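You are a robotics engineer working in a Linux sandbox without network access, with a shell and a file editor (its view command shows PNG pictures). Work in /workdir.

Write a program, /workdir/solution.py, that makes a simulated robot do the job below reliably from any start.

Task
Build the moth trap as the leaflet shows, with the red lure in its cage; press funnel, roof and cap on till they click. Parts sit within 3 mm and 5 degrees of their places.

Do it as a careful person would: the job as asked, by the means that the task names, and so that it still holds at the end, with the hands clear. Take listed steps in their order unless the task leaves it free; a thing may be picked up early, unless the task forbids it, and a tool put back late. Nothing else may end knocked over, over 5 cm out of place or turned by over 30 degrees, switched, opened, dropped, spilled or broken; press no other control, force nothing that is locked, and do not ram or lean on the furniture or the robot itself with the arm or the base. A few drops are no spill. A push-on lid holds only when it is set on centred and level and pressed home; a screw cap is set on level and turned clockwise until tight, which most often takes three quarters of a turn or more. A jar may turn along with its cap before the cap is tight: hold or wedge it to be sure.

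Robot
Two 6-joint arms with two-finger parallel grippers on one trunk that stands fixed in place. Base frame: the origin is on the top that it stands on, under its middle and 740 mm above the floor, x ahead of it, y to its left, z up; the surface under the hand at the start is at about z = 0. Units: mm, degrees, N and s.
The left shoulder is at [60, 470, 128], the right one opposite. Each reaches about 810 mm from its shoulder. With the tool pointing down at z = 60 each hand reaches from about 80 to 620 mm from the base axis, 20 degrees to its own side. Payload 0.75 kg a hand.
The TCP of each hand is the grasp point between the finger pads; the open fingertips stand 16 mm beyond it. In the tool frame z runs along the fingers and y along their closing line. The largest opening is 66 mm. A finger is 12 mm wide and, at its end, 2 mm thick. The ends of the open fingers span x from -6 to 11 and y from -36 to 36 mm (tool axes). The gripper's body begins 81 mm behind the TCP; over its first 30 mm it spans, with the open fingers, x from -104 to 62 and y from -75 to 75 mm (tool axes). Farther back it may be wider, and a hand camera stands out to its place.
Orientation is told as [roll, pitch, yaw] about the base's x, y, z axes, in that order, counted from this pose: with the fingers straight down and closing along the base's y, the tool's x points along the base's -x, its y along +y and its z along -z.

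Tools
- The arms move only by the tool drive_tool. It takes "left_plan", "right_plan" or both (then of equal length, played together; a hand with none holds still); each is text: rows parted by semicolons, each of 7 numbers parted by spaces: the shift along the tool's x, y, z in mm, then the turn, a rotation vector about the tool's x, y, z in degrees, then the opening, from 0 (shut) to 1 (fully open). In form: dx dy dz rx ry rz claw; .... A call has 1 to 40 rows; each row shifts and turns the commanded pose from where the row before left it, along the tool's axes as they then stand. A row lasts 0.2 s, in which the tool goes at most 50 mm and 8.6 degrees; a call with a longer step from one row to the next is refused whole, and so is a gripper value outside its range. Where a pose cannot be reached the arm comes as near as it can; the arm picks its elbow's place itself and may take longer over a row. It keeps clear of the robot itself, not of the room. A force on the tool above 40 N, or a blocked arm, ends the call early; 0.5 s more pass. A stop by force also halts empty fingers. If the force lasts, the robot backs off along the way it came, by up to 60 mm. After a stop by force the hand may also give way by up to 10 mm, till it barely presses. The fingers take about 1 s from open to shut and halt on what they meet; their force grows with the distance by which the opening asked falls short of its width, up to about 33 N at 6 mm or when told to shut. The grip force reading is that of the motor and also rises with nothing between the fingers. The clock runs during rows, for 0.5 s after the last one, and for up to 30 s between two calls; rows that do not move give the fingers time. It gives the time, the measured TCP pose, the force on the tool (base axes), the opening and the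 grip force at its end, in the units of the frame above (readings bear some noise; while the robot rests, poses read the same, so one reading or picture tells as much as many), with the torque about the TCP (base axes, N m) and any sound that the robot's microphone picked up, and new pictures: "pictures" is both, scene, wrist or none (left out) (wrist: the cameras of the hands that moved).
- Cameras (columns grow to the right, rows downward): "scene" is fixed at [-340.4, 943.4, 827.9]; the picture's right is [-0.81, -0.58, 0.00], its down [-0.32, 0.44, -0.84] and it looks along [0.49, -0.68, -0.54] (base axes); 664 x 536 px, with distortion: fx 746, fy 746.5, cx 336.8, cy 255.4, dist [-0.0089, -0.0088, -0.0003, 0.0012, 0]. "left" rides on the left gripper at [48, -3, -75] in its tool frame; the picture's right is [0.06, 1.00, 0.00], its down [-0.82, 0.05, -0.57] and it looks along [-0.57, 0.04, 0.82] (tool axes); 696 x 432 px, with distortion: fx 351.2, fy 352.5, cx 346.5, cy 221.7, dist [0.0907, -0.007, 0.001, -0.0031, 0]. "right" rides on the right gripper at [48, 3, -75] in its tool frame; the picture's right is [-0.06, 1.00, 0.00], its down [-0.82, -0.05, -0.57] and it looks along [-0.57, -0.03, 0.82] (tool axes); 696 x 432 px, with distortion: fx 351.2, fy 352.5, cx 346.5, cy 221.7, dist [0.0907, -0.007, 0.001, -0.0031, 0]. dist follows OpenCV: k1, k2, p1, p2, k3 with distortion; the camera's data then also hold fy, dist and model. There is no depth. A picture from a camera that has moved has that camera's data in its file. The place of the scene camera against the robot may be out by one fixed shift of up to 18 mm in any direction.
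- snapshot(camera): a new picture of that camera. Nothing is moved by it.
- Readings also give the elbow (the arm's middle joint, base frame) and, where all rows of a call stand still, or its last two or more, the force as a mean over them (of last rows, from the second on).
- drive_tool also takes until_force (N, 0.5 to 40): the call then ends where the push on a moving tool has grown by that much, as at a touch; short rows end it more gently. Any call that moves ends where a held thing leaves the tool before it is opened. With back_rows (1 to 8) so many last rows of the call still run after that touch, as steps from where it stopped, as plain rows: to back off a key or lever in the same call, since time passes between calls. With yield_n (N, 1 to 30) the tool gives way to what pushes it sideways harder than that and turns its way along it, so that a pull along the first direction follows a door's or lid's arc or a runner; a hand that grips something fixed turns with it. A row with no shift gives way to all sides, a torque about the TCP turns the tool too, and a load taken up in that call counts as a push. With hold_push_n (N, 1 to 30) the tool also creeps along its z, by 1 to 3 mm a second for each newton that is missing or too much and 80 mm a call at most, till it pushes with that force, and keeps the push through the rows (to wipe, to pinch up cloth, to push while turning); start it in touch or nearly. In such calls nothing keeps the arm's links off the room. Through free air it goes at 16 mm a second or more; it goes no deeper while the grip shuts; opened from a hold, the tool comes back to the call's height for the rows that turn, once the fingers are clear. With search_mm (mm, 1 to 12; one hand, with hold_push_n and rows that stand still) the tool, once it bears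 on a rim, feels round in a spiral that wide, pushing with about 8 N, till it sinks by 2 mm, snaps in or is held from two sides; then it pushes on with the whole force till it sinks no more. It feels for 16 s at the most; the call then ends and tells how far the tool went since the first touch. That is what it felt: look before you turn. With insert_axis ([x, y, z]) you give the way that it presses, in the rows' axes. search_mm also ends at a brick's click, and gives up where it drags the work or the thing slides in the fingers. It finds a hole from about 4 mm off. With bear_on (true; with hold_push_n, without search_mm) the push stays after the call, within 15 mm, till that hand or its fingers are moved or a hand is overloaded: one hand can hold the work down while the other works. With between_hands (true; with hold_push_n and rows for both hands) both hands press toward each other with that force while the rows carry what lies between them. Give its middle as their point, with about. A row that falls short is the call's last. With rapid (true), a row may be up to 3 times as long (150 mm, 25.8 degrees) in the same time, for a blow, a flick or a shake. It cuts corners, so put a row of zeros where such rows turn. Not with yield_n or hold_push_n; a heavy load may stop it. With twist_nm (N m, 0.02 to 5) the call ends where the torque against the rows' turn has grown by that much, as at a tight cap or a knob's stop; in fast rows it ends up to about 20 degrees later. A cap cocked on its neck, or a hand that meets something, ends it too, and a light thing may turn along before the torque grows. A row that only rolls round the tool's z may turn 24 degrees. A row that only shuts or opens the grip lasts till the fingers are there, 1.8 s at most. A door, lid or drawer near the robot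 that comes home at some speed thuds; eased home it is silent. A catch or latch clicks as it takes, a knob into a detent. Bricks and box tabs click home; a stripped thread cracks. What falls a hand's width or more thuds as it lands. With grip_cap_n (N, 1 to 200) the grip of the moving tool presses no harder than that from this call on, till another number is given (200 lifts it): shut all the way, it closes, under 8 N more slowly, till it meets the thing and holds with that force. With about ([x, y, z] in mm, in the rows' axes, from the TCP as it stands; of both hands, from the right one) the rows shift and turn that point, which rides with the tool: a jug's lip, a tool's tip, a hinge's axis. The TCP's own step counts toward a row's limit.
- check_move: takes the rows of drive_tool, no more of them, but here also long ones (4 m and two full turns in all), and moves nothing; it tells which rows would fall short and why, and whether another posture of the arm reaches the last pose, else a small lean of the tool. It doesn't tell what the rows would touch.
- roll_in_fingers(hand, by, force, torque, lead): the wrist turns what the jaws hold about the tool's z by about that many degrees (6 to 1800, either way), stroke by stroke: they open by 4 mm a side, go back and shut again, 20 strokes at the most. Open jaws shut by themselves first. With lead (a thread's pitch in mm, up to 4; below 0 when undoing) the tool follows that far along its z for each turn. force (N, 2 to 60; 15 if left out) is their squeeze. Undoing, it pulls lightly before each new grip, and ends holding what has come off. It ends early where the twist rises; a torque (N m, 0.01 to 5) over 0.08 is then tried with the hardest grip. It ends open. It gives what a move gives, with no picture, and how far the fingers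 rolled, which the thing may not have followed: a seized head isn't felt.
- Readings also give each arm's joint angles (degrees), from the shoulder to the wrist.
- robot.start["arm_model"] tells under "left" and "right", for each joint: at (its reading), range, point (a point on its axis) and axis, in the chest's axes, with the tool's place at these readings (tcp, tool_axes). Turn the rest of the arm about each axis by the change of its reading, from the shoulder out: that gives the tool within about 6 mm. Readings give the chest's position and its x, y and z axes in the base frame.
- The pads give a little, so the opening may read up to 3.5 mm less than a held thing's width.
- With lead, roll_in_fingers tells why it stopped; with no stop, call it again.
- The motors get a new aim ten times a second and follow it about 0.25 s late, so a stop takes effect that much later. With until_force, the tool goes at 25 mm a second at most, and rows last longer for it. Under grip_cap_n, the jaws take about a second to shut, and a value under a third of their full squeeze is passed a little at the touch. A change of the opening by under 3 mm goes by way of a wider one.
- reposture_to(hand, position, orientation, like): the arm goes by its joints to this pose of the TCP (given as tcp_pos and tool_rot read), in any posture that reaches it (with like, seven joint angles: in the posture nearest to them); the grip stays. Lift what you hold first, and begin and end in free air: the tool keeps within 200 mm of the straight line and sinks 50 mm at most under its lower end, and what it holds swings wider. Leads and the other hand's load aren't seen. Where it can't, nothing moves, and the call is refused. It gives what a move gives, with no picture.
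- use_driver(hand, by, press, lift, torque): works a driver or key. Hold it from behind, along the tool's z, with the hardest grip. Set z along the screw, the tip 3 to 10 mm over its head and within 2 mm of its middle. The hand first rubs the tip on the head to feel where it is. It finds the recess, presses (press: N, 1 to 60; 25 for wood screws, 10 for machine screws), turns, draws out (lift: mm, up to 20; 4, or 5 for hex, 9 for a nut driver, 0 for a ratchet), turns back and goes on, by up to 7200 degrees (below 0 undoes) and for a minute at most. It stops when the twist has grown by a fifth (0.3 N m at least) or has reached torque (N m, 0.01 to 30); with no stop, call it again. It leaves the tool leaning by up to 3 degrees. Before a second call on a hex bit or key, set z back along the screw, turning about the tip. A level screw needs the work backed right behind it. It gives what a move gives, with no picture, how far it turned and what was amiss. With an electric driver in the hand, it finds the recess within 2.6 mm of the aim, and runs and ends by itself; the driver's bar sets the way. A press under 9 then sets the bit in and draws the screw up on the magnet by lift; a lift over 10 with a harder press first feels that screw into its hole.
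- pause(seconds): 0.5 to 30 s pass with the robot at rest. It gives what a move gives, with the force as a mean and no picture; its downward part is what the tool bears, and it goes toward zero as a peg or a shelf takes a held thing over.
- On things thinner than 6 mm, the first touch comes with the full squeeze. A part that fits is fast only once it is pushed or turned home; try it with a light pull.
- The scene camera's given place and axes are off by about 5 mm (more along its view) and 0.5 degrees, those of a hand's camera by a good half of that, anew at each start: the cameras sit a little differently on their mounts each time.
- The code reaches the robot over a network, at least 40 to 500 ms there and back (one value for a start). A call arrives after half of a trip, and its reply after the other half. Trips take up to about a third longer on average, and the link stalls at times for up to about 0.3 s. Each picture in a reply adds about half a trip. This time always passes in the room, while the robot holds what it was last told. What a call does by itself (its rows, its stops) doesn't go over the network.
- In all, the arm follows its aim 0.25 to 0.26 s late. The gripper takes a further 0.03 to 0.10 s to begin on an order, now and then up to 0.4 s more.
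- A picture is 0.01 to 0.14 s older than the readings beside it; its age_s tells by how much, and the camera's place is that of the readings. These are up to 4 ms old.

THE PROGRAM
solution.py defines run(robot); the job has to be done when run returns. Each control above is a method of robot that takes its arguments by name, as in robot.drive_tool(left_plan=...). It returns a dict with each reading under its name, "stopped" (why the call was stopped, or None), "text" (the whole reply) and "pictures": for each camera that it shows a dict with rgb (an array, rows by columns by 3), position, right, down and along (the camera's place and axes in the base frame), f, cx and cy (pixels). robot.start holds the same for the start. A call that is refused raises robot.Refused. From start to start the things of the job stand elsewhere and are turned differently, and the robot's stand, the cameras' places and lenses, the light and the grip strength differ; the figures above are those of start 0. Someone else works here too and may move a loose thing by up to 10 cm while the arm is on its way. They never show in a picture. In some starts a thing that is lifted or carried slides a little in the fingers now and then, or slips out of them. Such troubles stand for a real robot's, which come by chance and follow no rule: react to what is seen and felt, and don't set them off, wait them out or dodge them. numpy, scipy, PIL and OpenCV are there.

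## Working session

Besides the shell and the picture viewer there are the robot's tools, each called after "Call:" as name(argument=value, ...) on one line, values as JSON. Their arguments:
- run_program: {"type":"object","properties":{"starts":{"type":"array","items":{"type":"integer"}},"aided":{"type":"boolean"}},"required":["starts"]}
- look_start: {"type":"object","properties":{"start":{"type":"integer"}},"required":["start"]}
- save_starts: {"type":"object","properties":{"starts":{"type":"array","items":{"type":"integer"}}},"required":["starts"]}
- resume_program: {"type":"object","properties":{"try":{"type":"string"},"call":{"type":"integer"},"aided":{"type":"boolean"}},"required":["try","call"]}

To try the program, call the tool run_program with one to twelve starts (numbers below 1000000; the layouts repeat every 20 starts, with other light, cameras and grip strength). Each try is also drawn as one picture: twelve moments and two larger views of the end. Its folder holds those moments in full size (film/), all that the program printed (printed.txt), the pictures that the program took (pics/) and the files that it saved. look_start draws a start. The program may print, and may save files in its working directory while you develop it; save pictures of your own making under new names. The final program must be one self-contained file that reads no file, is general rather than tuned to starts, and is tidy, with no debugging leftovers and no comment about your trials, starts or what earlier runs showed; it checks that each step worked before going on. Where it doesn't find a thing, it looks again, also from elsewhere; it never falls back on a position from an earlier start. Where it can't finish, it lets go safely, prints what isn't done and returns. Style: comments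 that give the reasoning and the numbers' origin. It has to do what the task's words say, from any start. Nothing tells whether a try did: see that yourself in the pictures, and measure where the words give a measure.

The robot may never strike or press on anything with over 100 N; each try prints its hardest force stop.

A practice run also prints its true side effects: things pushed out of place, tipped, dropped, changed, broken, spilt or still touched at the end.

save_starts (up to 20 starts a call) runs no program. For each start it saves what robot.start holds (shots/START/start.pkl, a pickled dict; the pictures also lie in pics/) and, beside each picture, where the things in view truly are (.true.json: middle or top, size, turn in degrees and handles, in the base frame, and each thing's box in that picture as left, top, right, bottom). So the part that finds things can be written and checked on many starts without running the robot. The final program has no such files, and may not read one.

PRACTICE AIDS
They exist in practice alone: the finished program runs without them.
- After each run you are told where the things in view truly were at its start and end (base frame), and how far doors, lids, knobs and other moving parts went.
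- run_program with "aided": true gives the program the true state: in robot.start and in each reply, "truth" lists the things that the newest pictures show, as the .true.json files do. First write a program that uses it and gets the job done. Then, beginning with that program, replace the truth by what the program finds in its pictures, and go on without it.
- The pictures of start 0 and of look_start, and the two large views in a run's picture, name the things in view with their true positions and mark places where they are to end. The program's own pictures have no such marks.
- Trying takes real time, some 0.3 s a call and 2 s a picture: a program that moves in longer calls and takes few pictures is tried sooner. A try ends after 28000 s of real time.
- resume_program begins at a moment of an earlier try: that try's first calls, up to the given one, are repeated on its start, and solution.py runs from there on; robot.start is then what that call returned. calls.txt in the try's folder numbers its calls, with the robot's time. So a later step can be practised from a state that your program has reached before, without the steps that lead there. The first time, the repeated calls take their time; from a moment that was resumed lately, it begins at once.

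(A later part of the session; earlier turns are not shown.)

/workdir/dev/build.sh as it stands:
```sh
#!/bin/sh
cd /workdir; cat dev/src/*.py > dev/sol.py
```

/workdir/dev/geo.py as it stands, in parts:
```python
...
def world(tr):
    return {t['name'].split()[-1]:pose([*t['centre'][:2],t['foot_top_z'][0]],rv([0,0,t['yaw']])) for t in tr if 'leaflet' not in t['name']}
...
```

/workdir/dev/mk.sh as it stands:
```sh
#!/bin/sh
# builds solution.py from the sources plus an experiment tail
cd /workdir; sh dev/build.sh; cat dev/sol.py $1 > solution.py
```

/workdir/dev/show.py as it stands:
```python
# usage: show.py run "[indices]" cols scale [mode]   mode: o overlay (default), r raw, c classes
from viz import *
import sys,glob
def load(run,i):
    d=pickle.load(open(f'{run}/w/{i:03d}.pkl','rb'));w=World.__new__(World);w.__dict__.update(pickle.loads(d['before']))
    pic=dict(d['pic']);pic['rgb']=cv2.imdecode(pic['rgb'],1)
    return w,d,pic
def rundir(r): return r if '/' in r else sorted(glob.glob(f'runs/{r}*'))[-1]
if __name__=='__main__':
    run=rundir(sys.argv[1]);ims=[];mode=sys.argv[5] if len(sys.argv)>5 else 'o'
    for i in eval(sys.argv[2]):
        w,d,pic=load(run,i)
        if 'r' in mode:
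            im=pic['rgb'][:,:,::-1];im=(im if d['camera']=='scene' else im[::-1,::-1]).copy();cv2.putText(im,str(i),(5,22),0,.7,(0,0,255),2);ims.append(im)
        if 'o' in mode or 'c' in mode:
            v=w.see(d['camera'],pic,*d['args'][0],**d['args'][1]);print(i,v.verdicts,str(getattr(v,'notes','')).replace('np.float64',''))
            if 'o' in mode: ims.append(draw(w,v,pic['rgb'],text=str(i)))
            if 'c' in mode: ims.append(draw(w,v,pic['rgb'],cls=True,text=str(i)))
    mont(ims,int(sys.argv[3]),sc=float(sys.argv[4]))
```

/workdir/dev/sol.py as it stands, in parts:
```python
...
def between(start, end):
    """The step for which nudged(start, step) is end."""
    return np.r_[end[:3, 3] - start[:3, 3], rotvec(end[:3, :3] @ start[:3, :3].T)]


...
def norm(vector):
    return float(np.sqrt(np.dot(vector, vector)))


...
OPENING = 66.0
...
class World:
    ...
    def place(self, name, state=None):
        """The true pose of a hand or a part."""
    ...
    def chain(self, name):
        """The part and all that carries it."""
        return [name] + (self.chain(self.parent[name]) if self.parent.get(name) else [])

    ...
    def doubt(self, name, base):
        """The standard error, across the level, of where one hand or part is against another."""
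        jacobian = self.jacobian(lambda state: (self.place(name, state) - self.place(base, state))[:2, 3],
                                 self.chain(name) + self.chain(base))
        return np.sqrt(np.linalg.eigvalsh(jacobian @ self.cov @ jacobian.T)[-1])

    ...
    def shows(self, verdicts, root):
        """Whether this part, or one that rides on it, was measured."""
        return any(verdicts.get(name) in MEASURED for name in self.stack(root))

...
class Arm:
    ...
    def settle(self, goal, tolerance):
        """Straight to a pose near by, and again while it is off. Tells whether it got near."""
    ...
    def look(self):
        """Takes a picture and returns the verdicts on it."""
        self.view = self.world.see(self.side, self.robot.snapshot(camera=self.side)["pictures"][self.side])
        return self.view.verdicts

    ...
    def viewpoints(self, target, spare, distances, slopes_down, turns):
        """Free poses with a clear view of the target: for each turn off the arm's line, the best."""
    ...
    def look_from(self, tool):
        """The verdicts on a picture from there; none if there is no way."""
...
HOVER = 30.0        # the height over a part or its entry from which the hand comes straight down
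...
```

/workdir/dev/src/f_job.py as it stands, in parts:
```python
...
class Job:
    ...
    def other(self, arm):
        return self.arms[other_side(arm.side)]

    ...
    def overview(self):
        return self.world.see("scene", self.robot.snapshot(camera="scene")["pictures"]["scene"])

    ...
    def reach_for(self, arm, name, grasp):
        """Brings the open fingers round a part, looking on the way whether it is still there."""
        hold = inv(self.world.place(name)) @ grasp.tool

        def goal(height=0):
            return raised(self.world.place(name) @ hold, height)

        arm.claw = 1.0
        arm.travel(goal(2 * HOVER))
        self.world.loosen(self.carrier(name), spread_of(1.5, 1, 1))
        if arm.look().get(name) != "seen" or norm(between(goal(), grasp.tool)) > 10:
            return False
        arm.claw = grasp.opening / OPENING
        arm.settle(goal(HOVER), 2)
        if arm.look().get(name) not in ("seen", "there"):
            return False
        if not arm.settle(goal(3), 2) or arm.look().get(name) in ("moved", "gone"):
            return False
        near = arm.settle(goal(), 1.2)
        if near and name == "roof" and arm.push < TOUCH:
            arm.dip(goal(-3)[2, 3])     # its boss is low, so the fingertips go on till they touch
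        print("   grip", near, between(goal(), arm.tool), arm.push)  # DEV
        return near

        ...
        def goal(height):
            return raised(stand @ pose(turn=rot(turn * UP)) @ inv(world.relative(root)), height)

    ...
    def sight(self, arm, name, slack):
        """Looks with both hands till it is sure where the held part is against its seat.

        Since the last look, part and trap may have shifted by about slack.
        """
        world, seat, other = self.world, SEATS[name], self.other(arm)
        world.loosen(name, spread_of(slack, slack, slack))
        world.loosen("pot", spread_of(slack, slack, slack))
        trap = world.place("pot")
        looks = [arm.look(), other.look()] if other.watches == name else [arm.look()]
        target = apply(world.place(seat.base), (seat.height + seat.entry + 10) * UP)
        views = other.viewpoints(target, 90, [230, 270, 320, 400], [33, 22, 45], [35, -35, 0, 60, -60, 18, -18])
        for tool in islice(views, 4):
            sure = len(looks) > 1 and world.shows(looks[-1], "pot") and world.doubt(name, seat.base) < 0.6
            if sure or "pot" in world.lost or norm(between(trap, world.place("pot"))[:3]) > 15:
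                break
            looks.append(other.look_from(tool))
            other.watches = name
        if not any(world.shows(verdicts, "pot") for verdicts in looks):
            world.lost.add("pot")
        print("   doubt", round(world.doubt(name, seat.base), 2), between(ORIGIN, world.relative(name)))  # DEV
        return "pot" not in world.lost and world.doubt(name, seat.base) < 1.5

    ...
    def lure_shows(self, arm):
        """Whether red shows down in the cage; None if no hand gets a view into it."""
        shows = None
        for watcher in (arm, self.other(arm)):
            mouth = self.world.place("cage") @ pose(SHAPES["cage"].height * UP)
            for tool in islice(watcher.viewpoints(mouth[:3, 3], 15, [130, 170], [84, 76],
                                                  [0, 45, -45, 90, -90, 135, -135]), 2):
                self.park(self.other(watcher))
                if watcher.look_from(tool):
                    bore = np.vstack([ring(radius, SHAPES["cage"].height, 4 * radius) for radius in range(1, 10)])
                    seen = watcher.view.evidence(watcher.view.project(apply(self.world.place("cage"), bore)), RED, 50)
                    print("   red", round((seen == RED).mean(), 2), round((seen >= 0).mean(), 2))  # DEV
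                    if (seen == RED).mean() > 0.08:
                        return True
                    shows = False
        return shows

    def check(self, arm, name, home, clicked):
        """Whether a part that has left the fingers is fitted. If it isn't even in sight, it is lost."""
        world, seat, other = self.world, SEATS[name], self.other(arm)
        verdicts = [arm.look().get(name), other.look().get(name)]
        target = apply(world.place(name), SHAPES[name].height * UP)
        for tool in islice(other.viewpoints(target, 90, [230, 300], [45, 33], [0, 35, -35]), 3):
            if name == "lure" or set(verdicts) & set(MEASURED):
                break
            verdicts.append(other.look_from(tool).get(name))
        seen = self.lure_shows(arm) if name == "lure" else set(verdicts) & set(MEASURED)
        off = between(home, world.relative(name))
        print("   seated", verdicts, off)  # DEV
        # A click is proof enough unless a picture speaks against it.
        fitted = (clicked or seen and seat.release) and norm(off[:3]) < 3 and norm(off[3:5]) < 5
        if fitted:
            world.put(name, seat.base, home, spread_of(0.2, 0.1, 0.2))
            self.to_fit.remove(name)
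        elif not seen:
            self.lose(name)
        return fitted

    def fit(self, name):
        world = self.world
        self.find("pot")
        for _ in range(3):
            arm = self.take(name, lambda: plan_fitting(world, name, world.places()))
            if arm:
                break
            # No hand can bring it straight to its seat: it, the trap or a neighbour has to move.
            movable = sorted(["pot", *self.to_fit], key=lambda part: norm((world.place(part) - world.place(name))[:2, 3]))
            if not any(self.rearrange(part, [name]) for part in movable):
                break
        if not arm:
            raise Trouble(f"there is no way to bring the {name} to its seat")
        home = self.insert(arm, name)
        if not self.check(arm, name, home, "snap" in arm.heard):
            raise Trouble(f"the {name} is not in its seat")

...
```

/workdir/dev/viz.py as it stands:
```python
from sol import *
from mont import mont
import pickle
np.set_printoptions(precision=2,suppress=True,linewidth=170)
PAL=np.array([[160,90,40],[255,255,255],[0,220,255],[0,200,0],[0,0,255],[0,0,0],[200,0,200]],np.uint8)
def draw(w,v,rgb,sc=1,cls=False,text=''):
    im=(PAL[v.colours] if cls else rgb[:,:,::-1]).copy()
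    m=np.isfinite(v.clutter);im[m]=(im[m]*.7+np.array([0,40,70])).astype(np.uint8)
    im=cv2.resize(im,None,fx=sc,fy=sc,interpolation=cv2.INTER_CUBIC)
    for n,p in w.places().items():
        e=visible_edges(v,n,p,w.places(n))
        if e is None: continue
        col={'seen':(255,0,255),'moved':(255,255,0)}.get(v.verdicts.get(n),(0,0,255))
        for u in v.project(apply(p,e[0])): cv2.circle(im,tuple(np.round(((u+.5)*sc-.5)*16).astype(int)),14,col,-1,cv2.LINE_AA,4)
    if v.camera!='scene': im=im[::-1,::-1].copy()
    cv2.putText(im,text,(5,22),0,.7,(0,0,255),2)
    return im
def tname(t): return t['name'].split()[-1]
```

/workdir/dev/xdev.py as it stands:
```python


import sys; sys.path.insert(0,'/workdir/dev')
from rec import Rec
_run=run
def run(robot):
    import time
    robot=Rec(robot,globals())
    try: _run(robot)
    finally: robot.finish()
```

```bash
cd /workdir && export OMP_NUM_THREADS=1; python - <<'EOF'
def sub(f,a,b,n=1):
    s=open(f).read(); assert s.count(a)>=1,(f,a); open(f,'w').write(s.replace(a,b) if n==0 else s.replace(a,b,n))
f='dev/src/f_job.py'
sub(f,'''            for tool in islice(watcher.viewpoints(mouth[:3, 3], 15, [130, 170], [84, 76],
                                                  [0, 45, -45, 90, -90, 135, -135]), 2):
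''','''            # The lure shows from up to 28 degrees off the cage's axis.
            for tool in islice(watcher.viewpoints(mouth[:3, 3], 15, [125, 170], [84, 76, 95, 104],
                                                  [0, 50, -50, 100, -100, 155, -155]), 2):
''')
sub(f,'''        views = other.viewpoints(target, 90, [230, 270, 320, 400], [33, 22, 45], [35, -35, 0, 60, -60, 18, -18])
        for tool in islice(views, 4):
            sure = len(looks) > 1 and world.shows(looks[-1], "pot") and world.doubt(name, seat.base) < 0.6
            if sure or "pot" in world.lost or norm(between(trap, world.place("pot"))[:3]) > 15:
                break
            looks.append(other.look_from(tool))
            other.watches = name
''','''        views = other.viewpoints(target, 90, [230, 270, 320, 400, 500], [33, 22, 45], [35, -35, 0, 60, -60, 18, -18])
        for tool in chain(islice(views, 4), [None]):
            sure = len(looks) > 1 and world.shows(looks[-1], "pot") and world.doubt(name, seat.base) < 0.6
            if sure or "pot" in world.lost or norm(between(trap, world.place("pot"))[:3]) > 15:
                break
            if tool is None:
                looks.append(self.overview().verdicts)
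            else:
                looks.append(other.look_from(tool))
                other.watches = name
''')
sub(f,'''    def check(self, arm, name, home, clicked):
        """Whether a part that has left the fingers is fitted. If it isn't even in sight, it is lost."""
''','''    def check(self, arm, name, home, guided):
        """Whether a part that has left the fingers is fitted. If it isn't even in sight, it is lost.

        guided tells that the hand took it into its opening and, if it clicks, through its click.
        """
''')
sub(f,'''        # A click is proof enough unless a picture speaks against it.
        fitted = (clicked or seen and seat.release) and norm(off[:3]) < 3 and norm(off[3:5]) < 5
''','''        # A click is proof enough unless a picture speaks against it; so is a lure let go inside the bore.
        proven = seen or guided and seen is None if seat.release else guided
        fitted = proven and norm(off[:3]) < 3 and norm(off[3:5]) < 5
''')
sub(f,'''        if not self.check(arm, name, home, "snap" in arm.heard):''','''        if not self.check(arm, name, home, True):''')
EOF
sh dev/mk.sh dev/xdev.py; python dev/show.py 021_start12 "[44,45]" 2 1 o
```

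```text
44 {'pot': 'hidden', 'funnel': 'hidden', 'roof': 'seen', 'cap': 'hidden', 'cage': 'seen', 'lure': 'hidden'} [('roof', (0.58), (0.94), (0.17), (0.76), (1.2)), ('cage', (0.92), (0.95), (0.0), (0.89), (3.1))]
45 {'pot': 'hidden', 'funnel': 'hidden', 'roof': 'seen', 'cap': 'hidden', 'cage': 'seen', 'lure': 'hidden'} [('roof', (0.56), (0.93), (0.13), (0.73), (1.2)), ('cage', (0.92), (0.95), (0.0), (0.95), (1.5))]
```

Call:
run_program(starts=[12,13,16,17,18,19], aided=true)

```text
start 12: the program ran to its end; ended at 418 s after 221 calls; force stops 0; side effects: none; picture: runs/022_start12/film.png
truly, at the start (base frame, mm): trap pot middle [368.0, 396.0, 53.0], turned -60.0 degrees; lure cage middle [265.0, 201.0, 27.0], turned 148.0 degrees; moth lure middle [275.0, -13.0, 11.0], turned 49.0 degrees; trap funnel middle [81.0, 248.0, 44.0], turned 109.0 degrees; trap roof middle [484.0, -55.0, 20.0], turned 123.0 degrees; trap cap middle [180.0, 106.0, 13.0], turned 174.0 degrees; trap leaflet middle [600.0, 392.0, 133.0], turned -91.0 degrees
truly, at the end (base frame, mm): trap pot middle [369.0, 394.0, 53.0], turned -60.0 degrees; trap funnel middle [369.0, 394.0, 141.0], turned -167.0 degrees; trap roof middle [369.0, 394.0, 195.0], turned -167.0 degrees; trap cap middle [369.0, 394.0, 220.0], turned -133.0 degrees
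[c221] The trap is built.

start 13: the program ran to its end; ended at 407 s after 196 calls; force stops 0; side effects: none; picture: runs/022_start13/film.png
truly, at the start (base frame, mm): trap pot middle [318.0, -2.0, 53.0], turned 59.0 degrees; lure cage middle [133.0, 53.0, 27.0], turned -137.0 degrees; moth lure middle [109.0, -44.0, 11.0], turned 82.0 degrees; trap funnel middle [-53.0, 182.0, 44.0], turned 8.0 degrees; trap roof middle [39.0, -181.0, 20.0], turned -118.0 degrees; trap cap middle [226.0, -242.0, 13.0], turned 33.0 degrees; trap leaflet middle [329.0, 379.0, 133.0], turned -93.0 degrees
truly, at the end (base frame, mm): trap pot middle [316.0, -1.0, 53.0], turned 60.0 degrees; trap funnel middle [316.0, -1.0, 141.0], turned 43.0 degrees; trap roof middle [316.0, -1.0, 195.0], turned -137.0 degrees; trap cap middle [316.0, -1.0, 220.0], turned 22.0 degrees; trap leaflet middle [329.0, 379.0, 133.0], turned -93.0 degrees
[c196] The trap is built.

start 16: the program ran to its end; ended at 501 s after 248 calls; force stops 0; side effects: none; picture: runs/022_start16/film.png
truly, at the start (base frame, mm): trap pot middle [408.0, 75.0, 53.0], turned -97.0 degrees; lure cage middle [226.0, 118.0, 27.0], turned -87.0 degrees; moth lure middle [263.0, 52.0, 11.0], turned 91.0 degrees; trap funnel middle [300.0, 385.0, 44.0], turned 143.0 degrees; trap roof middle [302.0, -245.0, 20.0], turned -55.0 degrees; trap cap middle [472.0, -143.0, 13.0], turned -73.0 degrees; trap leaflet middle [650.0, 322.0, 133.0], turned -87.0 degrees
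truly, at the end (base frame, mm): trap pot middle [182.0, -61.0, 53.0], turned -144.0 degrees; trap funnel middle [182.0, -61.0, 141.0], turned 82.0 degrees; trap roof middle [182.0, -61.0, 195.0], turned -8.0 degrees; trap cap middle [182.0, -61.0, 220.0], turned -33.0 degrees
[c248] The trap is built.

start 17: the program ran to its end; ended at 444 s after 225 calls; force stops 0; side effects: none; picture: runs/022_start17/film.png
truly, at the start (base frame, mm): trap pot middle [149.0, 60.0, 53.0], turned -176.0 degrees; lure cage middle [271.0, -23.0, 27.0], turned 166.0 degrees; moth lure middle [255.0, 254.0, 11.0], turned 103.0 degrees; trap funnel middle [139.0, 253.0, 44.0], turned 116.0 degrees; trap roof middle [41.0, -272.0, 20.0], turned -138.0 degrees; trap cap middle [241.0, -94.0, 13.0], turned 70.0 degrees; trap leaflet middle [395.0, 308.0, 133.0], turned -94.0 degrees
truly, at the end (base frame, mm): trap pot middle [150.0, 60.0, 53.0], turned -176.0 degrees; trap funnel middle [150.0, 60.0, 141.0], turned 122.0 degrees; trap roof middle [150.0, 60.0, 195.0], turned 123.0 degrees; trap cap middle [150.0, 60.0, 220.0], turned 103.0 degrees; trap leaflet middle [395.0, 308.0, 133.0], turned -94.0 degrees
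[c225] The trap is built.

start 18: the program ran to its end; ended at 532 s after 231 calls; force stops 0; side effects: none; picture: runs/022_start18/film.png
truly, at the start (base frame, mm): trap pot middle [286.0, 30.0, 53.0], turned 7.0 degrees; lure cage middle [96.0, 273.0, 27.0], turned -82.0 degrees; moth lure middle [126.0, 348.0, 11.0], turned 72.0 degrees; trap funnel middle [308.0, 298.0, 44.0], turned -150.0 degrees; trap roof middle [260.0, -232.0, 20.0], turned -40.0 degrees; trap cap middle [227.0, 158.0, 13.0], turned 31.0 degrees; trap leaflet middle [553.0, 322.0, 133.0], turned -91.0 degrees
truly, at the end (base frame, mm): trap pot middle [286.0, 31.0, 53.0], turned 7.0 degrees; trap funnel middle [286.0, 31.0, 141.0], turned -177.0 degrees; trap roof middle [286.0, 31.0, 195.0], turned 3.0 degrees; trap cap middle [286.0, 31.0, 220.0], turned 53.0 degrees; trap leaflet middle [553.0, 322.0, 133.0], turned -91.0 degrees
[c149] Trouble: the lure could not be gripped.
[c231] The trap is built.

start 19: the program ran to its end; ended at 506 s after 205 calls; force stops 0; side effects: none; picture: runs/022_start19/film.png
truly, at the start (base frame, mm): trap pot middle [327.0, 105.0, 53.0], turned -1.0 degrees; lure cage middle [267.0, -13.0, 27.0], turned -159.0 degrees; moth lure middle [283.0, -61.0, 11.0], turned 58.0 degrees; trap funnel middle [342.0, 357.0, 44.0], turned 48.0 degrees; trap roof middle [500.0, -311.0, 20.0], turned -85.0 degrees; trap cap middle [183.0, -119.0, 13.0], turned -76.0 degrees; trap leaflet middle [600.0, 301.0, 133.0], turned -94.0 degrees
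truly, at the end (base frame, mm): trap pot middle [328.0, 104.0, 53.0], turned -2.0 degrees; trap funnel middle [328.0, 104.0, 141.0], turned 12.0 degrees; trap roof middle [328.0, 104.0, 195.0], turned -78.0 degrees; trap cap middle [328.0, 104.0, 220.0], turned -50.0 degrees
[c205] The trap is built.
```

```bash
cd /workdir && sed -n '/STEP lure/,/STEP cap/p' runs/022_start18/log.txt | cut -c1-200; grep -v "^  #" runs/022_start16/log.txt | head -40 | cut -c1-200
```

```text
STEP lure
   plan lure (np.float64(9.3), 'left', 50, 0, 66.0)
  #47 c133 t297 left
  #48 c136 t307 left pot:t(-1,-4,-0) cap:s(-0,-3,-0) lure:s(1,-2,-0)
   plan lure (np.float64(9.2), 'left', 50, 0, 66.0)
  #49 c138 t316 left
  #50 c141 t326 left pot:t(-1,-4,-0) cap:s(-0,-3,-0) lure:s(0,-2,-0)
   plan lure (np.float64(9.2), 'left', 50, 0, 66.0)
  #51 c143 t336 left
  #52 c146 t346 left pot:t(-1,-4,-0) cap:s(-0,-3,-0) lure:s(0,-2,-0)
   plan lure (np.float64(9.2), 'left', 50, 0, 66.0)
  #53 c148 t356 left
Trouble: the lure could not be gripped.
STEP lure
   plan lure (np.float64(9.2), 'left', 50, 0, 66.0)
  #54 c151 t359 left
  #55 c154 t369 left pot:t(-1,-4,-0) cap:s(-0,-3,-0) lure:s(0,-2,-0)
   plan lure (np.float64(9.3), 'left', 50, 0, 66.0)
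  #56 c156 t378 left
  #57 c159 t388 left pot:t(-1,-4,-0) cap:s(-0,-3,-0) lure:s(0,-2,-0)
   plan lure (np.float64(9.3), 'left', 40, 0, 66.0)
  #58 c162 t400 left lure:s(0,-2,-0)
   settle 1 [-0.9 -0.2  0.1  0.  -0.  -0.5] -1.1
  #59 c165 t403 left lure:s(0,-2,-0)
   settle 0 [-1.7 -0.9 -0.3 -0.3 -0.1 -0.3] 2.8
  #60 c167 t406 left lure:s(1,-2,-0)
   settle 0 [-0.5 -0.2 -0.1 -0.3  0.1 -0.1] 1.6
   grip True [ 0.5  0.2  0.1  0.3 -0.1  0.1] 1.6
  #61 c171 t411 left lure:s(1,-2,-0)
  #62 c174 t427 left roof:s(0,-4,0) cage:s(0,-4,-0) lure:s(-0,-4,0)
  #63 c176 t433 right roof:s(-0,-4,0) cage:s(-0,-4,-0) lure:s(0,-4,1)
   doubt 0.54 [  14.6   -0.    23.3  102.4 -101.9  -39.6]
   settle 0 [ 1.9  0.5  1.3 -0.4  0.1  0. ] 1.6
  #64 c178 t436 left roof:s(-1,-4,0) cage:s(-1,-4,-0) lure:s(-0,-4,0)
  #65 c179 t436 right roof:s(-1,-4,0) cage:s(-1,-4,-0) lure:s(-0,-5,1)
   doubt 0.45 [  14.7   -0.1   23.4  102.1 -101.8  -40.3]
   aim 4 0.37 -2.6
   dip 5.5 6.9 [ 1.  -1.4] 0.7 
  #66 c189 t450 left roof:s(-1,-4,0)
  #67 c190 t450 right roof:s(-1,-4,0) cage:s(-1,-4,-0)
  #68 c193 t461 left roof:s(-1,-4,0) cage:g(-1,-4,-0)
   red 0.44 1.0
   seated ['hidden', 'hidden'] [0. 0. 0. 0. 0. 0.]
STEP cap
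   rearrange pot 13.8 5.6 [180. -60.  -0.] [0. 0. 1.]
   plan pot (0.0, 'left', 20, 0, 66.0)
   settle 2 [-0.6  0.   0.4 -0.3 -0.1  0.2] -2.8
   settle 0 [-0.6 -0.4 -1.3  0.3  0.1  0.1] 1.8
   settle 0 [ 0.  -0.1 -1.1  0.   0.1  0.3] 1.3
   grip True [-0.   0.1  1.1 -0.  -0.1 -0.3] 1.3
   settle 0 [-0.6 -0.4  1.5 -0.3  0.3 -0.3] 1.0
   put 6 [ 0.9 -1.1 -0.4  0.2 -0.3  0.2] 5.7
STEP funnel
   plan funnel (0.1, 'left', 20, 0, 66.0)
   settle 0 [ 0.5  0.8  2.3  0.7 -0.2 -0.4] 0.4
   settle 0 [0.5 1.5 0.4 0.3 0.1 0.1] 1.6
   settle 0 [-0.1 -0.3  0.6  0.1  0.1  0.2] 1.3
   grip True [ 0.1  0.3 -0.6 -0.1 -0.1 -0.2] 1.3
   doubt 0.37 [  11.1  -55.8   65.5  -78.2 -139.8   15.3]
   settle 2 [-0.3 -0.3  0.9 -0.2 -0.2 -0. ] 0.3
   doubt 0.51 [  11.2  -55.7   65.5  -78.2 -139.8   15.4]
   aim 5 0.3 -8.8
   dip 5.5 3.4 [ 1.6 -2.1] -0.7 
   press 0 [ 1.2 -1.7  2.1 -0.5 -0.1  0.3] [2.2, -5.9, 0.8] 
  ! c75 t178 None snap left [226.3, -27.8, 159.9] 11.4
   press 5 [ 1.3 -0.3  0.9 -0.3  0.   0.2] [2.2, -5.5, 7.0] snap
   seated ['seen', 'seen'] [ 0.5 -0.2  0.7 -0.1  0.1  0.3]
STEP roof
   plan roof (0.5, 'right', 20, 0, 66.0)
   settle 0 [ 0.6 -0.5 -0.6 -0.3 -0.2  0.2] 1.6
   settle 0 [-0.4  0.1  0.3 -0.2  0.   0.4] 1.6
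   settle 0 [ 0.8  0.6  0.8  0.3 -0.3 -0.1] 0.6
   grip True [ 0.9 -0.4 -1.3 -0.3 -0.1  0. ] 3.6
   doubt 0.41 [  14.7    0.2   41.2    0.3 -159.7    0.1]
   settle 0 [-1.5  0.4 -0.6  0.2  0.5 -0.2] 1.1
   doubt 0.57 [  14.8    0.2   41.3    0.3 -159.6    0.1]
   aim 13 1.18 -5.7
   dip 5.5 4.1 [1.1 1.6] 1.5 
   press 0 [ 0.3 -0.6  1.3  0.1  0.1 -0.1] [1.0, 3.9, 2.4] 
  ! c119 t257 None snap right [180.5, -64.6, 217.8] 41.2
   press 5 [-0.3 -0.2  0.4  0.2 -0.1 -0.2] [1.2, 1.9, 8.9] snap
   seated ['seen', 'seen'] [ 0.2  0.2  0.3 -0.1 -0.  -0.1]
STEP cage
   plan cage (1.7, 'left', 30, 0, 66.0)
```

```bash
cd /workdir && export OMP_NUM_THREADS=1; python dev/show.py 022_start18 "[47,58,48,68]" 2 1 o
```

```text
47 {'pot': 'hidden', 'funnel': 'hidden', 'roof': 'hidden', 'cap': 'hidden', 'cage': 'hidden', 'lure': 'hidden'} 
58 {'pot': 'hidden', 'funnel': 'hidden', 'roof': 'hidden', 'cap': 'hidden', 'cage': 'hidden', 'lure': 'seen'} [('lure', (0.26), (1.0), (0.0), (1.0), (0.3))]
48 {'pot': 'there', 'funnel': 'hidden', 'roof': 'hidden', 'cap': 'seen', 'cage': 'hidden', 'lure': 'seen'} [('cap', (1.0), (0.99), (0.06), (0.98), (4.1)), ('lure', (1.0), (0.93), (0.0), (0.93), (1.0))]
68 {'pot': 'hidden', 'funnel': 'hidden', 'roof': 'seen', 'cap': 'hidden', 'cage': 'gone', 'lure': None} [('roof', (0.75), (0.98), (0.04), (1.0), (0.7))]
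```

View /workdir/dev/v/a.png

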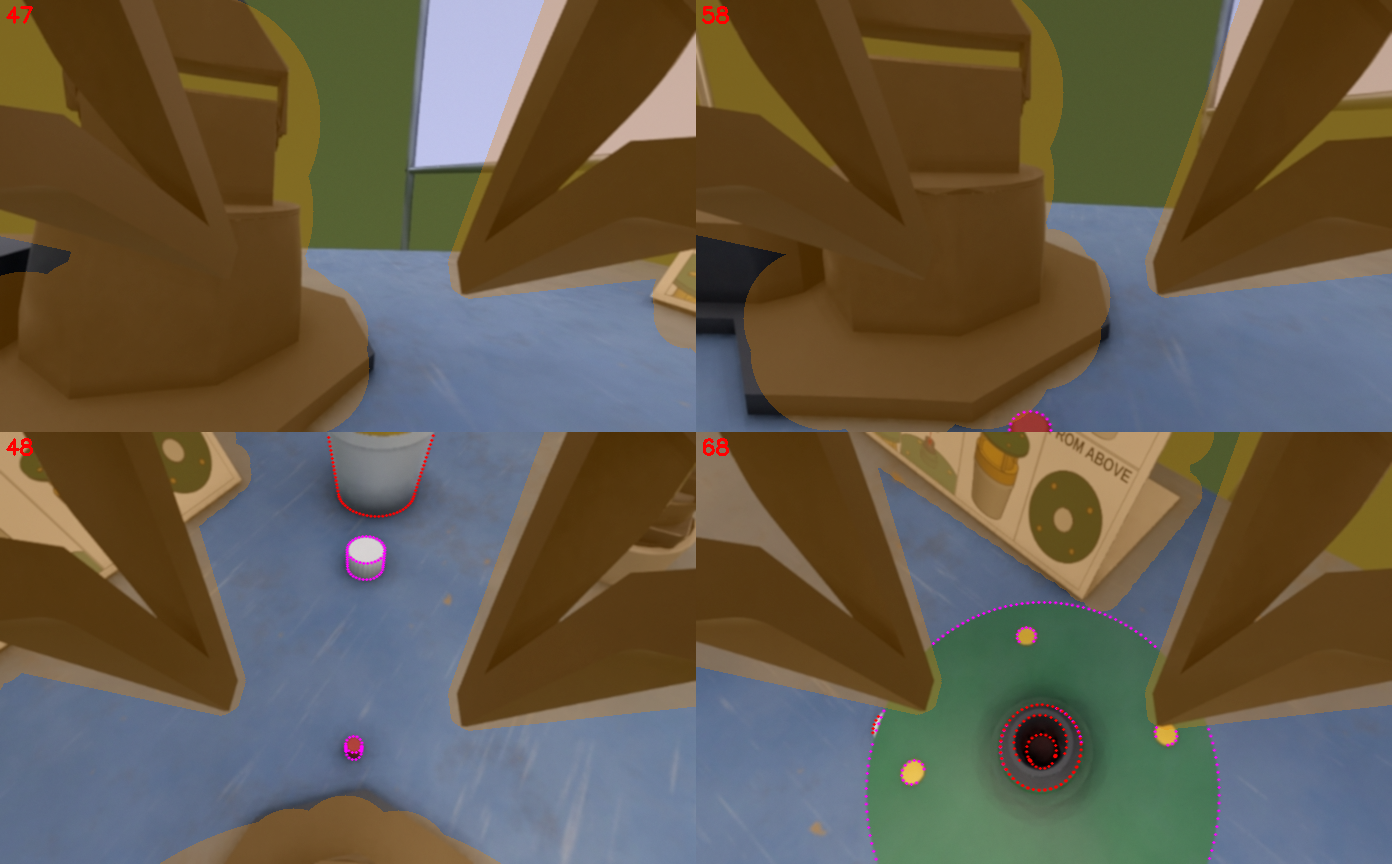

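```bash
cd /workdir && export OMP_NUM_THREADS=1; grep -h "   red" runs/0{19,20,21,22}*/log.txt | tr '\n' ';'; echo; grep -h "   aim" runs/02[12]*/log.txt | awk '{print $2, $3}' | sort -n | tr '\n' ';'; echo;  grep -h "did not go in\|missed\|again" runs/02[12]*/log.txt | cut -c1-40 | sort | uniq -c | sort -rn | head; grep -h "   press\|   dip" runs/02[12]*/log.txt | awk '{print $1,$2}' | sort | uniq -c
python - <<'EOF'
def sub(f,a,b,n=1):
    s=open(f).read(); assert s.count(a)>=1,(f,a); open(f,'w').write(s.replace(a,b) if n==0 else s.replace(a,b,n))
f='dev/src/f_job.py'
sub(f,'''        if arm.look().get(name) != "seen" or norm(between(goal(), grasp.tool)) > 10:
            return False
        arm.claw = grasp.opening / OPENING
        arm.settle(goal(HOVER), 2)
        if arm.look().get(name) not in ("seen", "there"):
            return False
''','''        first = arm.look().get(name)    # from up here a hand that leans far looks over the part
        if first not in ("seen", "hidden") or norm(between(goal(), grasp.tool)) > 10:
            return False
        arm.claw = grasp.opening / OPENING
        arm.settle(goal(HOVER), 2)
        second = arm.look().get(name)
        if second != "seen" and (first, second) != ("seen", "there") or norm(between(goal(), grasp.tool)) > 10:
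            return False
''')
EOF
```

```text
   red 0.46 1.0;   red 0.31 1.0;   red 0.42 1.0;   red 0.34 1.0;   red 0.45 1.0;   red 0.44 1.0;   red 0.41 1.0;   red 0.41 1.0;   red 0.43 1.0;   red 0.35 1.0;   red 0.52 1.0;   red 0.44 1.0;   red 0.45 1.0;   red 0.35 1.0;   red 0.44 1.0;   red 0.39 1.0;
0 0.1;1 0.33;1 0.34;1 0.36;1 0.38;1 0.39;1 0.46;2 0.13;2 0.38;2 0.42;2 0.45;2 0.49;2 0.5;2 0.5;3 0.15;3 0.28;3 0.38;3 0.41;3 0.43;3 0.45;3 0.46;3 0.49;3 0.56;4 0.12;4 0.37;4 0.4;4 0.45;4 0.52;4 0.56;4 0.57;4 0.59;5 0.25;5 0.3;5 0.37;5 0.41;5 0.48;6 0.42;6 0.49;6 0.6;6 0.6;6 0.63;7 0.4;7 0.41;7 0.59;7 0.63;7 0.7;8 0.12;8 0.51;8 0.59;8 0.7;9 0.15;9 0.57;9 0.6;10 0.13;10 0.54;13 1.18;13 1.25;13 2.26;
      2    again [0. 0. 0. 0. 0. 0.]
      1    again [-0.8 -0.2  0.   0.  -0.  -0.3]
      1    again [-0.8 -0.  -0.   0.  -0.  -0. ]
      1    again [-0.5 -0.3 -0.   0.  -0.  -0.1]
      1    again [-0.5 -0.3 -0.   0.  -0.   0.1]
      1    again [-0.5  0.   0.   0.  -0.  -0. ]
      1    again [-0.4 -0.3 -0.   0.  -0.  -0. ]
      1    again [-0.4 -0.   0.  -0.   0.  -0.6]
      1    again [-0.3 -0.6  0.   0.  -0.  -0.2]
      1    again [-0.3 -0.4  0.  -0.  -0.   0.2]
      4 dip 11.5
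     58 dip 5.5
     17 dip 7.5
      7 dip 9.5
     34 press 0
     11 press 10
      7 press 15
      2 press 20
     28 press 5grep: runs/019*/log.txt: No such file or directory
```

```bash
cd /workdir && sh dev/mk.sh dev/xdev.py
```

```text
(no output)
```

Call:
run_program(starts=[20,22,44,26,30,21,23,25,28,29], aided=true)

```text
start 20: the program ran to its end; ended at 531 s after 276 calls; force stops 0; side effects: none; picture: runs/023_start20/film.png
truly, at the start (base frame, mm): trap pot middle [210.0, 71.0, 53.0], turned -122.0 degrees; lure cage middle [157.0, 288.0, 27.0], turned 98.0 degrees; moth lure middle [345.0, 164.0, 11.0], turned 8.0 degrees; trap funnel middle [290.0, 325.0, 44.0], turned 136.0 degrees; trap roof middle [273.0, -186.0, 20.0], turned 178.0 degrees; trap cap middle [348.0, 66.0, 13.0], turned -53.0 degrees; trap leaflet middle [559.0, 237.0, 133.0], turned -89.0 degrees
truly, at the end (base frame, mm): trap pot middle [154.0, -20.0, 53.0], turned -110.0 degrees; trap funnel middle [154.0, -20.0, 141.0], turned 82.0 degrees; trap roof middle [154.0, -20.0, 195.0], turned 172.0 degrees; trap cap middle [154.0, -20.0, 220.0], turned -70.0 degrees
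[c88] ! c88 t183 stopped in row 4 (right hand): the held thing left the tool None right [275.5, -185.5, 71.6] 0.1
[c88] Trouble: the roof slipped out of the fingers.
[c179] ! c179 t340 stopped in row 14 (left hand): the held thing left the tool thud left [315.1, 103.7, 220.9] 0.0
[c179] Trouble: the lure slipped out of the fingers.
[c196] ! c196 t373 stopped in row 16 (left hand): the held thing left the tool thud left [339.0, 146.5, 273.2] 0.0
[c196] Trouble: the lure slipped out of the fingers.
[c276] The trap is built.

start 22: the program ran to its end; ended at 499 s after 224 calls; force stops 0; side effects: none; picture: runs/023_start22/film.png
truly, at the start (base frame, mm): trap pot middle [421.0, 93.0, 53.0], turned 33.0 degrees; lure cage middle [413.0, -72.0, 27.0], turned -41.0 degrees; moth lure middle [296.0, 67.0, 11.0], turned 29.0 degrees; trap funnel middle [327.0, 374.0, 44.0], turned 115.0 degrees; trap roof middle [199.0, -170.0, 20.0], turned -24.0 degrees; trap cap middle [232.0, 114.0, 13.0], turned 112.0 degrees; trap leaflet middle [633.0, 366.0, 133.0], turned -92.0 degrees
truly, at the end (base frame, mm): trap pot middle [163.0, 0.0, 53.0], turned -14.0 degrees; lure cage middle [163.0, -1.0, 202.0], turned -26.0 degrees; moth lure middle [164.0, -2.0, 190.0], turned 68.0 degrees; trap funnel middle [163.0, 0.0, 141.0], turned 51.0 degrees; trap roof middle [163.0, 0.0, 195.0], turned -39.0 degrees; trap cap middle [232.0, 114.0, 13.0], turned 112.0 degrees
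[c39] ! c39 t92 stopped in row 17 (left hand): the held thing left the tool thud left [347.4, 186.2, 192.2] 0.0
[c39] Trouble: the funnel slipped out of the fingers.
[c223] Trouble: the lure is not in its seat.
[c223] Trouble: there is no way to bring the lure to its seat.
[c223] Trouble: there is no way to bring the lure to its seat.
[c223] Trouble: there is no way to bring the lure to its seat.
[c223] Trouble: there is no way to bring the lure to its seat.
[c223] Trouble: there is no way to bring the lure to its seat.
[c223] Trouble: there is no way to bring the lure to its seat.
[c223] Trouble: there is no way to bring the lure to its seat.

start 44: the program ran to its end; ended at 381 s after 138 calls; force stops 0; side effects: none; picture: runs/023_start44/film.png
truly, at the start (base frame, mm): trap pot middle [159.0, 134.0, 53.0], turned 8.0 degrees; lure cage middle [221.0, -49.0, 27.0], turned -54.0 degrees; moth lure middle [376.0, 37.0, 11.0], turned -32.0 degrees; trap funnel middle [237.0, 340.0, 44.0], turned 120.0 degrees; trap roof middle [310.0, -203.0, 20.0], turned 144.0 degrees; trap cap middle [309.0, 172.0, 13.0], turned -166.0 degrees; trap leaflet middle [551.0, 349.0, 133.0], turned -88.0 degrees
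truly, at the end (base frame, mm): trap pot middle [158.0, 131.0, 53.0], turned 7.0 degrees; lure cage middle [221.0, -49.0, 27.0], turned -54.0 degrees; moth lure middle [376.0, 37.0, 11.0], turned -32.0 degrees; trap funnel middle [158.0, 131.0, 141.0], turned 82.0 degrees; trap roof middle [158.0, 131.0, 195.0], turned 172.0 degrees; trap cap middle [309.0, 172.0, 13.0], turned -166.0 degrees; trap leaflet middle [551.0, 349.0, 133.0], turned -88.0 degrees
[c126] Trouble: the left arm finds no clear way.
[c127] Trouble: the left arm finds no clear way.
[c128] Trouble: the left arm finds no clear way.
[c129] Trouble: the left arm finds no clear way.
[c130] Trouble: the left arm finds no clear way.
[c131] Trouble: the left arm finds no clear way.
[c132] Trouble: the left arm finds no clear way.
[c133] Trouble: the left arm finds no clear way.
[c134] Trouble: the left arm finds no clear way.
[c135] Trouble: the left arm finds no clear way.

start 26: the program ran to its end; ended at 439 s after 214 calls; force stops 0; side effects: none; picture: runs/023_start26/film.png
truly, at the start (base frame, mm): trap pot middle [349.0, 143.0, 53.0], turned -110.0 degrees; lure cage middle [198.0, 143.0, 27.0], turned 45.0 degrees; trap funnel middle [271.0, 391.0, 44.0], turned 127.0 degrees; trap roof middle [259.0, -247.0, 20.0], turned -27.0 degrees; trap cap middle [205.0, -32.0, 13.0], turned -6.0 degrees; trap leaflet middle [567.0, 374.0, 133.0], turned -90.0 degrees
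truly, at the end (base frame, mm): trap pot middle [349.0, 140.0, 53.0], turned -110.0 degrees; trap funnel middle [349.0, 140.0, 141.0], turned 99.0 degrees; trap roof middle [349.0, 140.0, 195.0], turned 9.0 degrees; trap cap middle [349.0, 140.0, 220.0], turned 28.0 degrees
[c214] The trap is built.

start 30: the program ran to its end; ended at 758 s after 269 calls; force stops 0; side effects: trap cage is still touched; picture: runs/023_start30/film.png
truly, at the start (base frame, mm): trap pot middle [193.0, 132.0, 53.0], turned 84.0 degrees; lure cage middle [143.0, 7.0, 27.0], turned -148.0 degrees; moth lure middle [151.0, 232.0, 11.0], turned 0.0 degrees; trap funnel middle [3.0, 261.0, 44.0], turned -100.0 degrees; trap roof middle [125.0, -169.0, 20.0], turned -124.0 degrees; trap cap middle [316.0, 92.0, 13.0], turned -30.0 degrees; trap leaflet middle [453.0, 400.0, 133.0], turned -88.0 degrees
truly, at the end (base frame, mm): trap pot middle [402.0, -52.0, 53.0], turned 70.0 degrees; lure cage middle [182.0, -332.0, 304.0], turned -168.0 degrees; moth lure middle [181.0, -333.0, 293.0], turned -4.0 degrees; trap funnel middle [402.0, -52.0, 141.0], turned 5.0 degrees; trap roof middle [402.0, -52.0, 195.0], turned -175.0 degrees; trap cap middle [316.0, 92.0, 13.0], turned -30.0 degrees; trap leaflet middle [453.0, 400.0, 133.0], turned -88.0 degrees
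[c207] Trouble: the lure is not in its seat.
[c268] Trouble: the lure is nowhere to be seen.
[c269] Not fitted: lure, cap

start 21: the program ran to its end; ended at 506 s after 207 calls; force stops 0; side effects: none; picture: runs/023_start21/film.png
truly, at the start (base frame, mm): trap pot middle [518.0, -6.0, 53.0], turned -81.0 degrees; lure cage middle [225.0, 157.0, 27.0], turned -89.0 degrees; moth lure middle [323.0, 185.0, 11.0], turned -119.0 degrees; trap funnel middle [272.0, 343.0, 44.0], turned -162.0 degrees; trap roof middle [306.0, -197.0, 20.0], turned 3.0 degrees; trap cap middle [389.0, 133.0, 13.0], turned -95.0 degrees; trap leaflet middle [618.0, 420.0, 133.0], turned -90.0 degrees
truly, at the end (base frame, mm): trap pot middle [205.0, -3.0, 53.0], turned -47.0 degrees; lure cage middle [206.0, -4.0, 202.0], turned -74.0 degrees; moth lure middle [206.0, -2.0, 190.0], turned -150.0 degrees; trap funnel middle [205.0, -3.0, 141.0], turned 156.0 degrees; trap roof middle [205.0, -3.0, 195.0], turned 66.0 degrees; trap cap middle [389.0, 133.0, 13.0], turned -95.0 degrees
[c206] Trouble: the lure is not in its seat.
[c206] Trouble: there is no way to bring the lure to its seat.
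[c206] Trouble: there is no way to bring the lure to its seat.
[c206] Trouble: there is no way to bring the lure to its seat.
[c206] Trouble: there is no way to bring the lure to its seat.
[c206] Trouble: there is no way to bring the lure to its seat.
[c206] Trouble: there is no way to bring the lure to its seat.
[c206] Trouble: there is no way to bring the lure to its seat.
[c206] Trouble: there is no way to bring the lure to its seat.
[c206] Trouble: there is no way to bring the lure to its seat.

start 23: the program ran to its end; ended at 360 s after 171 calls; force stops 0; side effects: none; picture: runs/023_start23/film.png
truly, at the start (base frame, mm): trap pot middle [103.0, 143.0, 53.0], turned -11.0 degrees; lure cage middle [377.0, 104.0, 27.0], turned 26.0 degrees; moth lure middle [351.0, -56.0, 11.0], turned -100.0 degrees; trap funnel middle [323.0, 358.0, 44.0], turned -77.0 degrees; trap roof middle [393.0, -280.0, 20.0], turned 132.0 degrees; trap cap middle [278.0, 2.0, 13.0], turned -3.0 degrees; trap leaflet middle [598.0, 362.0, 133.0], turned -92.0 degrees
truly, at the end (base frame, mm): trap pot middle [103.0, 143.0, 53.0], turned -12.0 degrees; lure cage middle [102.0, 143.0, 202.0], turned -11.0 degrees; moth lure middle [102.0, 145.0, 190.0], turned -128.0 degrees; trap funnel middle [103.0, 143.0, 141.0], turned -144.0 degrees; trap roof middle [103.0, 143.0, 195.0], turned -144.0 degrees; trap cap middle [278.0, 2.0, 13.0], turned -3.0 degrees
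[c170] Trouble: the lure is not in its seat.
[c170] Trouble: there is no way to bring the lure to its seat.
[c170] Trouble: there is no way to bring the lure to its seat.
[c170] Trouble: there is no way to bring the lure to its seat.
[c170] Trouble: there is no way to bring the lure to its seat.
[c170] Trouble: there is no way to bring the lure to its seat.
[c170] Trouble: there is no way to bring the lure to its seat.
[c170] Trouble: there is no way to bring the lure to its seat.
[c170] Trouble: there is no way to bring the lure to its seat.
[c170] Trouble: there is no way to bring the lure to its seat.

start 25: the program ran to its end; ended at 477 s after 238 calls; force stops 0; side effects: none; picture: runs/023_start25/film.png
truly, at the start (base frame, mm): trap pot middle [194.0, 127.0, 53.0], turned 70.0 degrees; lure cage middle [432.0, -29.0, 27.0], turned -79.0 degrees; moth lure middle [314.0, 143.0, 11.0], turned 113.0 degrees; trap funnel middle [259.0, 355.0, 44.0], turned 166.0 degrees; trap roof middle [321.0, -245.0, 20.0], turned 94.0 degrees; trap cap middle [73.0, -84.0, 13.0], turned 130.0 degrees; trap leaflet middle [513.0, 324.0, 133.0], turned -96.0 degrees
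truly, at the end (base frame, mm): trap pot middle [258.0, 3.0, 53.0], turned 70.0 degrees; trap funnel middle [258.0, 3.0, 141.0], turned 130.0 degrees; trap roof middle [258.0, 3.0, 195.0], turned 130.0 degrees; trap cap middle [258.0, 3.0, 220.0], turned 85.0 degrees; trap leaflet middle [513.0, 324.0, 133.0], turned -96.0 degrees
[c238] The trap is built.

start 28: the program ran to its end; ended at 368 s after 157 calls; force stops 0; side effects: none; picture: runs/023_start28/film.png
truly, at the start (base frame, mm): trap pot middle [157.0, 47.0, 53.0], turned 106.0 degrees; lure cage middle [111.0, -193.0, 27.0], turned 136.0 degrees; moth lure middle [386.0, 92.0, 11.0], turned -18.0 degrees; trap funnel middle [219.0, 245.0, 44.0], turned -69.0 degrees; trap roof middle [303.0, -225.0, 20.0], turned -103.0 degrees; trap cap middle [286.0, 21.0, 13.0], turned 99.0 degrees; trap leaflet middle [546.0, 188.0, 133.0], turned -86.0 degrees
truly, at the end (base frame, mm): trap pot middle [157.0, 47.0, 53.0], turned 105.0 degrees; lure cage middle [157.0, 47.0, 202.0], turned 126.0 degrees; moth lure middle [159.0, 45.0, 190.0], turned -58.0 degrees; trap funnel middle [157.0, 47.0, 141.0], turned -100.0 degrees; trap roof middle [157.0, 47.0, 195.0], turned -100.0 degrees; trap cap middle [286.0, 21.0, 13.0], turned 99.0 degrees
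[c156] Trouble: the lure is not in its seat.
[c156] Trouble: there is no way to bring the lure to its seat.
[c156] Trouble: there is no way to bring the lure to its seat.
[c156] Trouble: there is no way to bring the lure to its seat.
[c156] Trouble: there is no way to bring the lure to its seat.
[c156] Trouble: there is no way to bring the lure to its seat.
[c156] Trouble: there is no way to bring the lure to its seat.
[c156] Trouble: there is no way to bring the lure to its seat.
[c156] Trouble: there is no way to bring the lure to its seat.
[c156] Trouble: there is no way to bring the lure to its seat.

start 29: the program ran to its end; ended at 461 s after 211 calls; force stops 0; side effects: none; picture: runs/023_start29/film.png
truly, at the start (base frame, mm): trap pot middle [405.0, 82.0, 53.0], turned -109.0 degrees; lure cage middle [175.0, -187.0, 27.0], turned 36.0 degrees; moth lure middle [272.0, 33.0, 11.0], turned -96.0 degrees; trap funnel middle [297.0, 339.0, 44.0], turned 2.0 degrees; trap roof middle [466.0, -220.0, 20.0], turned -77.0 degrees; trap cap middle [379.0, -47.0, 13.0], turned 101.0 degrees; trap leaflet middle [609.0, 316.0, 133.0], turned -88.0 degrees
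truly, at the end (base frame, mm): trap pot middle [164.0, 17.0, 53.0], turned -125.0 degrees; lure cage middle [164.0, 16.0, 202.0], turned 46.0 degrees; moth lure middle [165.0, 15.0, 190.0], turned -31.0 degrees; trap funnel middle [164.0, 17.0, 141.0], turned -34.0 degrees; trap roof middle [164.0, 17.0, 195.0], turned -34.0 degrees; trap cap middle [379.0, -47.0, 13.0], turned 101.0 degrees
[c210] Trouble: the lure is not in its seat.
[c210] Trouble: there is no way to bring the lure to its seat.
[c210] Trouble: there is no way to bring the lure to its seat.
[c210] Trouble: there is no way to bring the lure to its seat.
[c210] Trouble: there is no way to bring the lure to its seat.
[c210] Trouble: there is no way to bring the lure to its seat.
[c210] Trouble: there is no way to bring the lure to its seat.
[c210] Trouble: there is no way to bring the lure to its seat.
[c210] Trouble: there is no way to bring the lure to its seat.
[c210] Trouble: there is no way to bring the lure to its seat.
```

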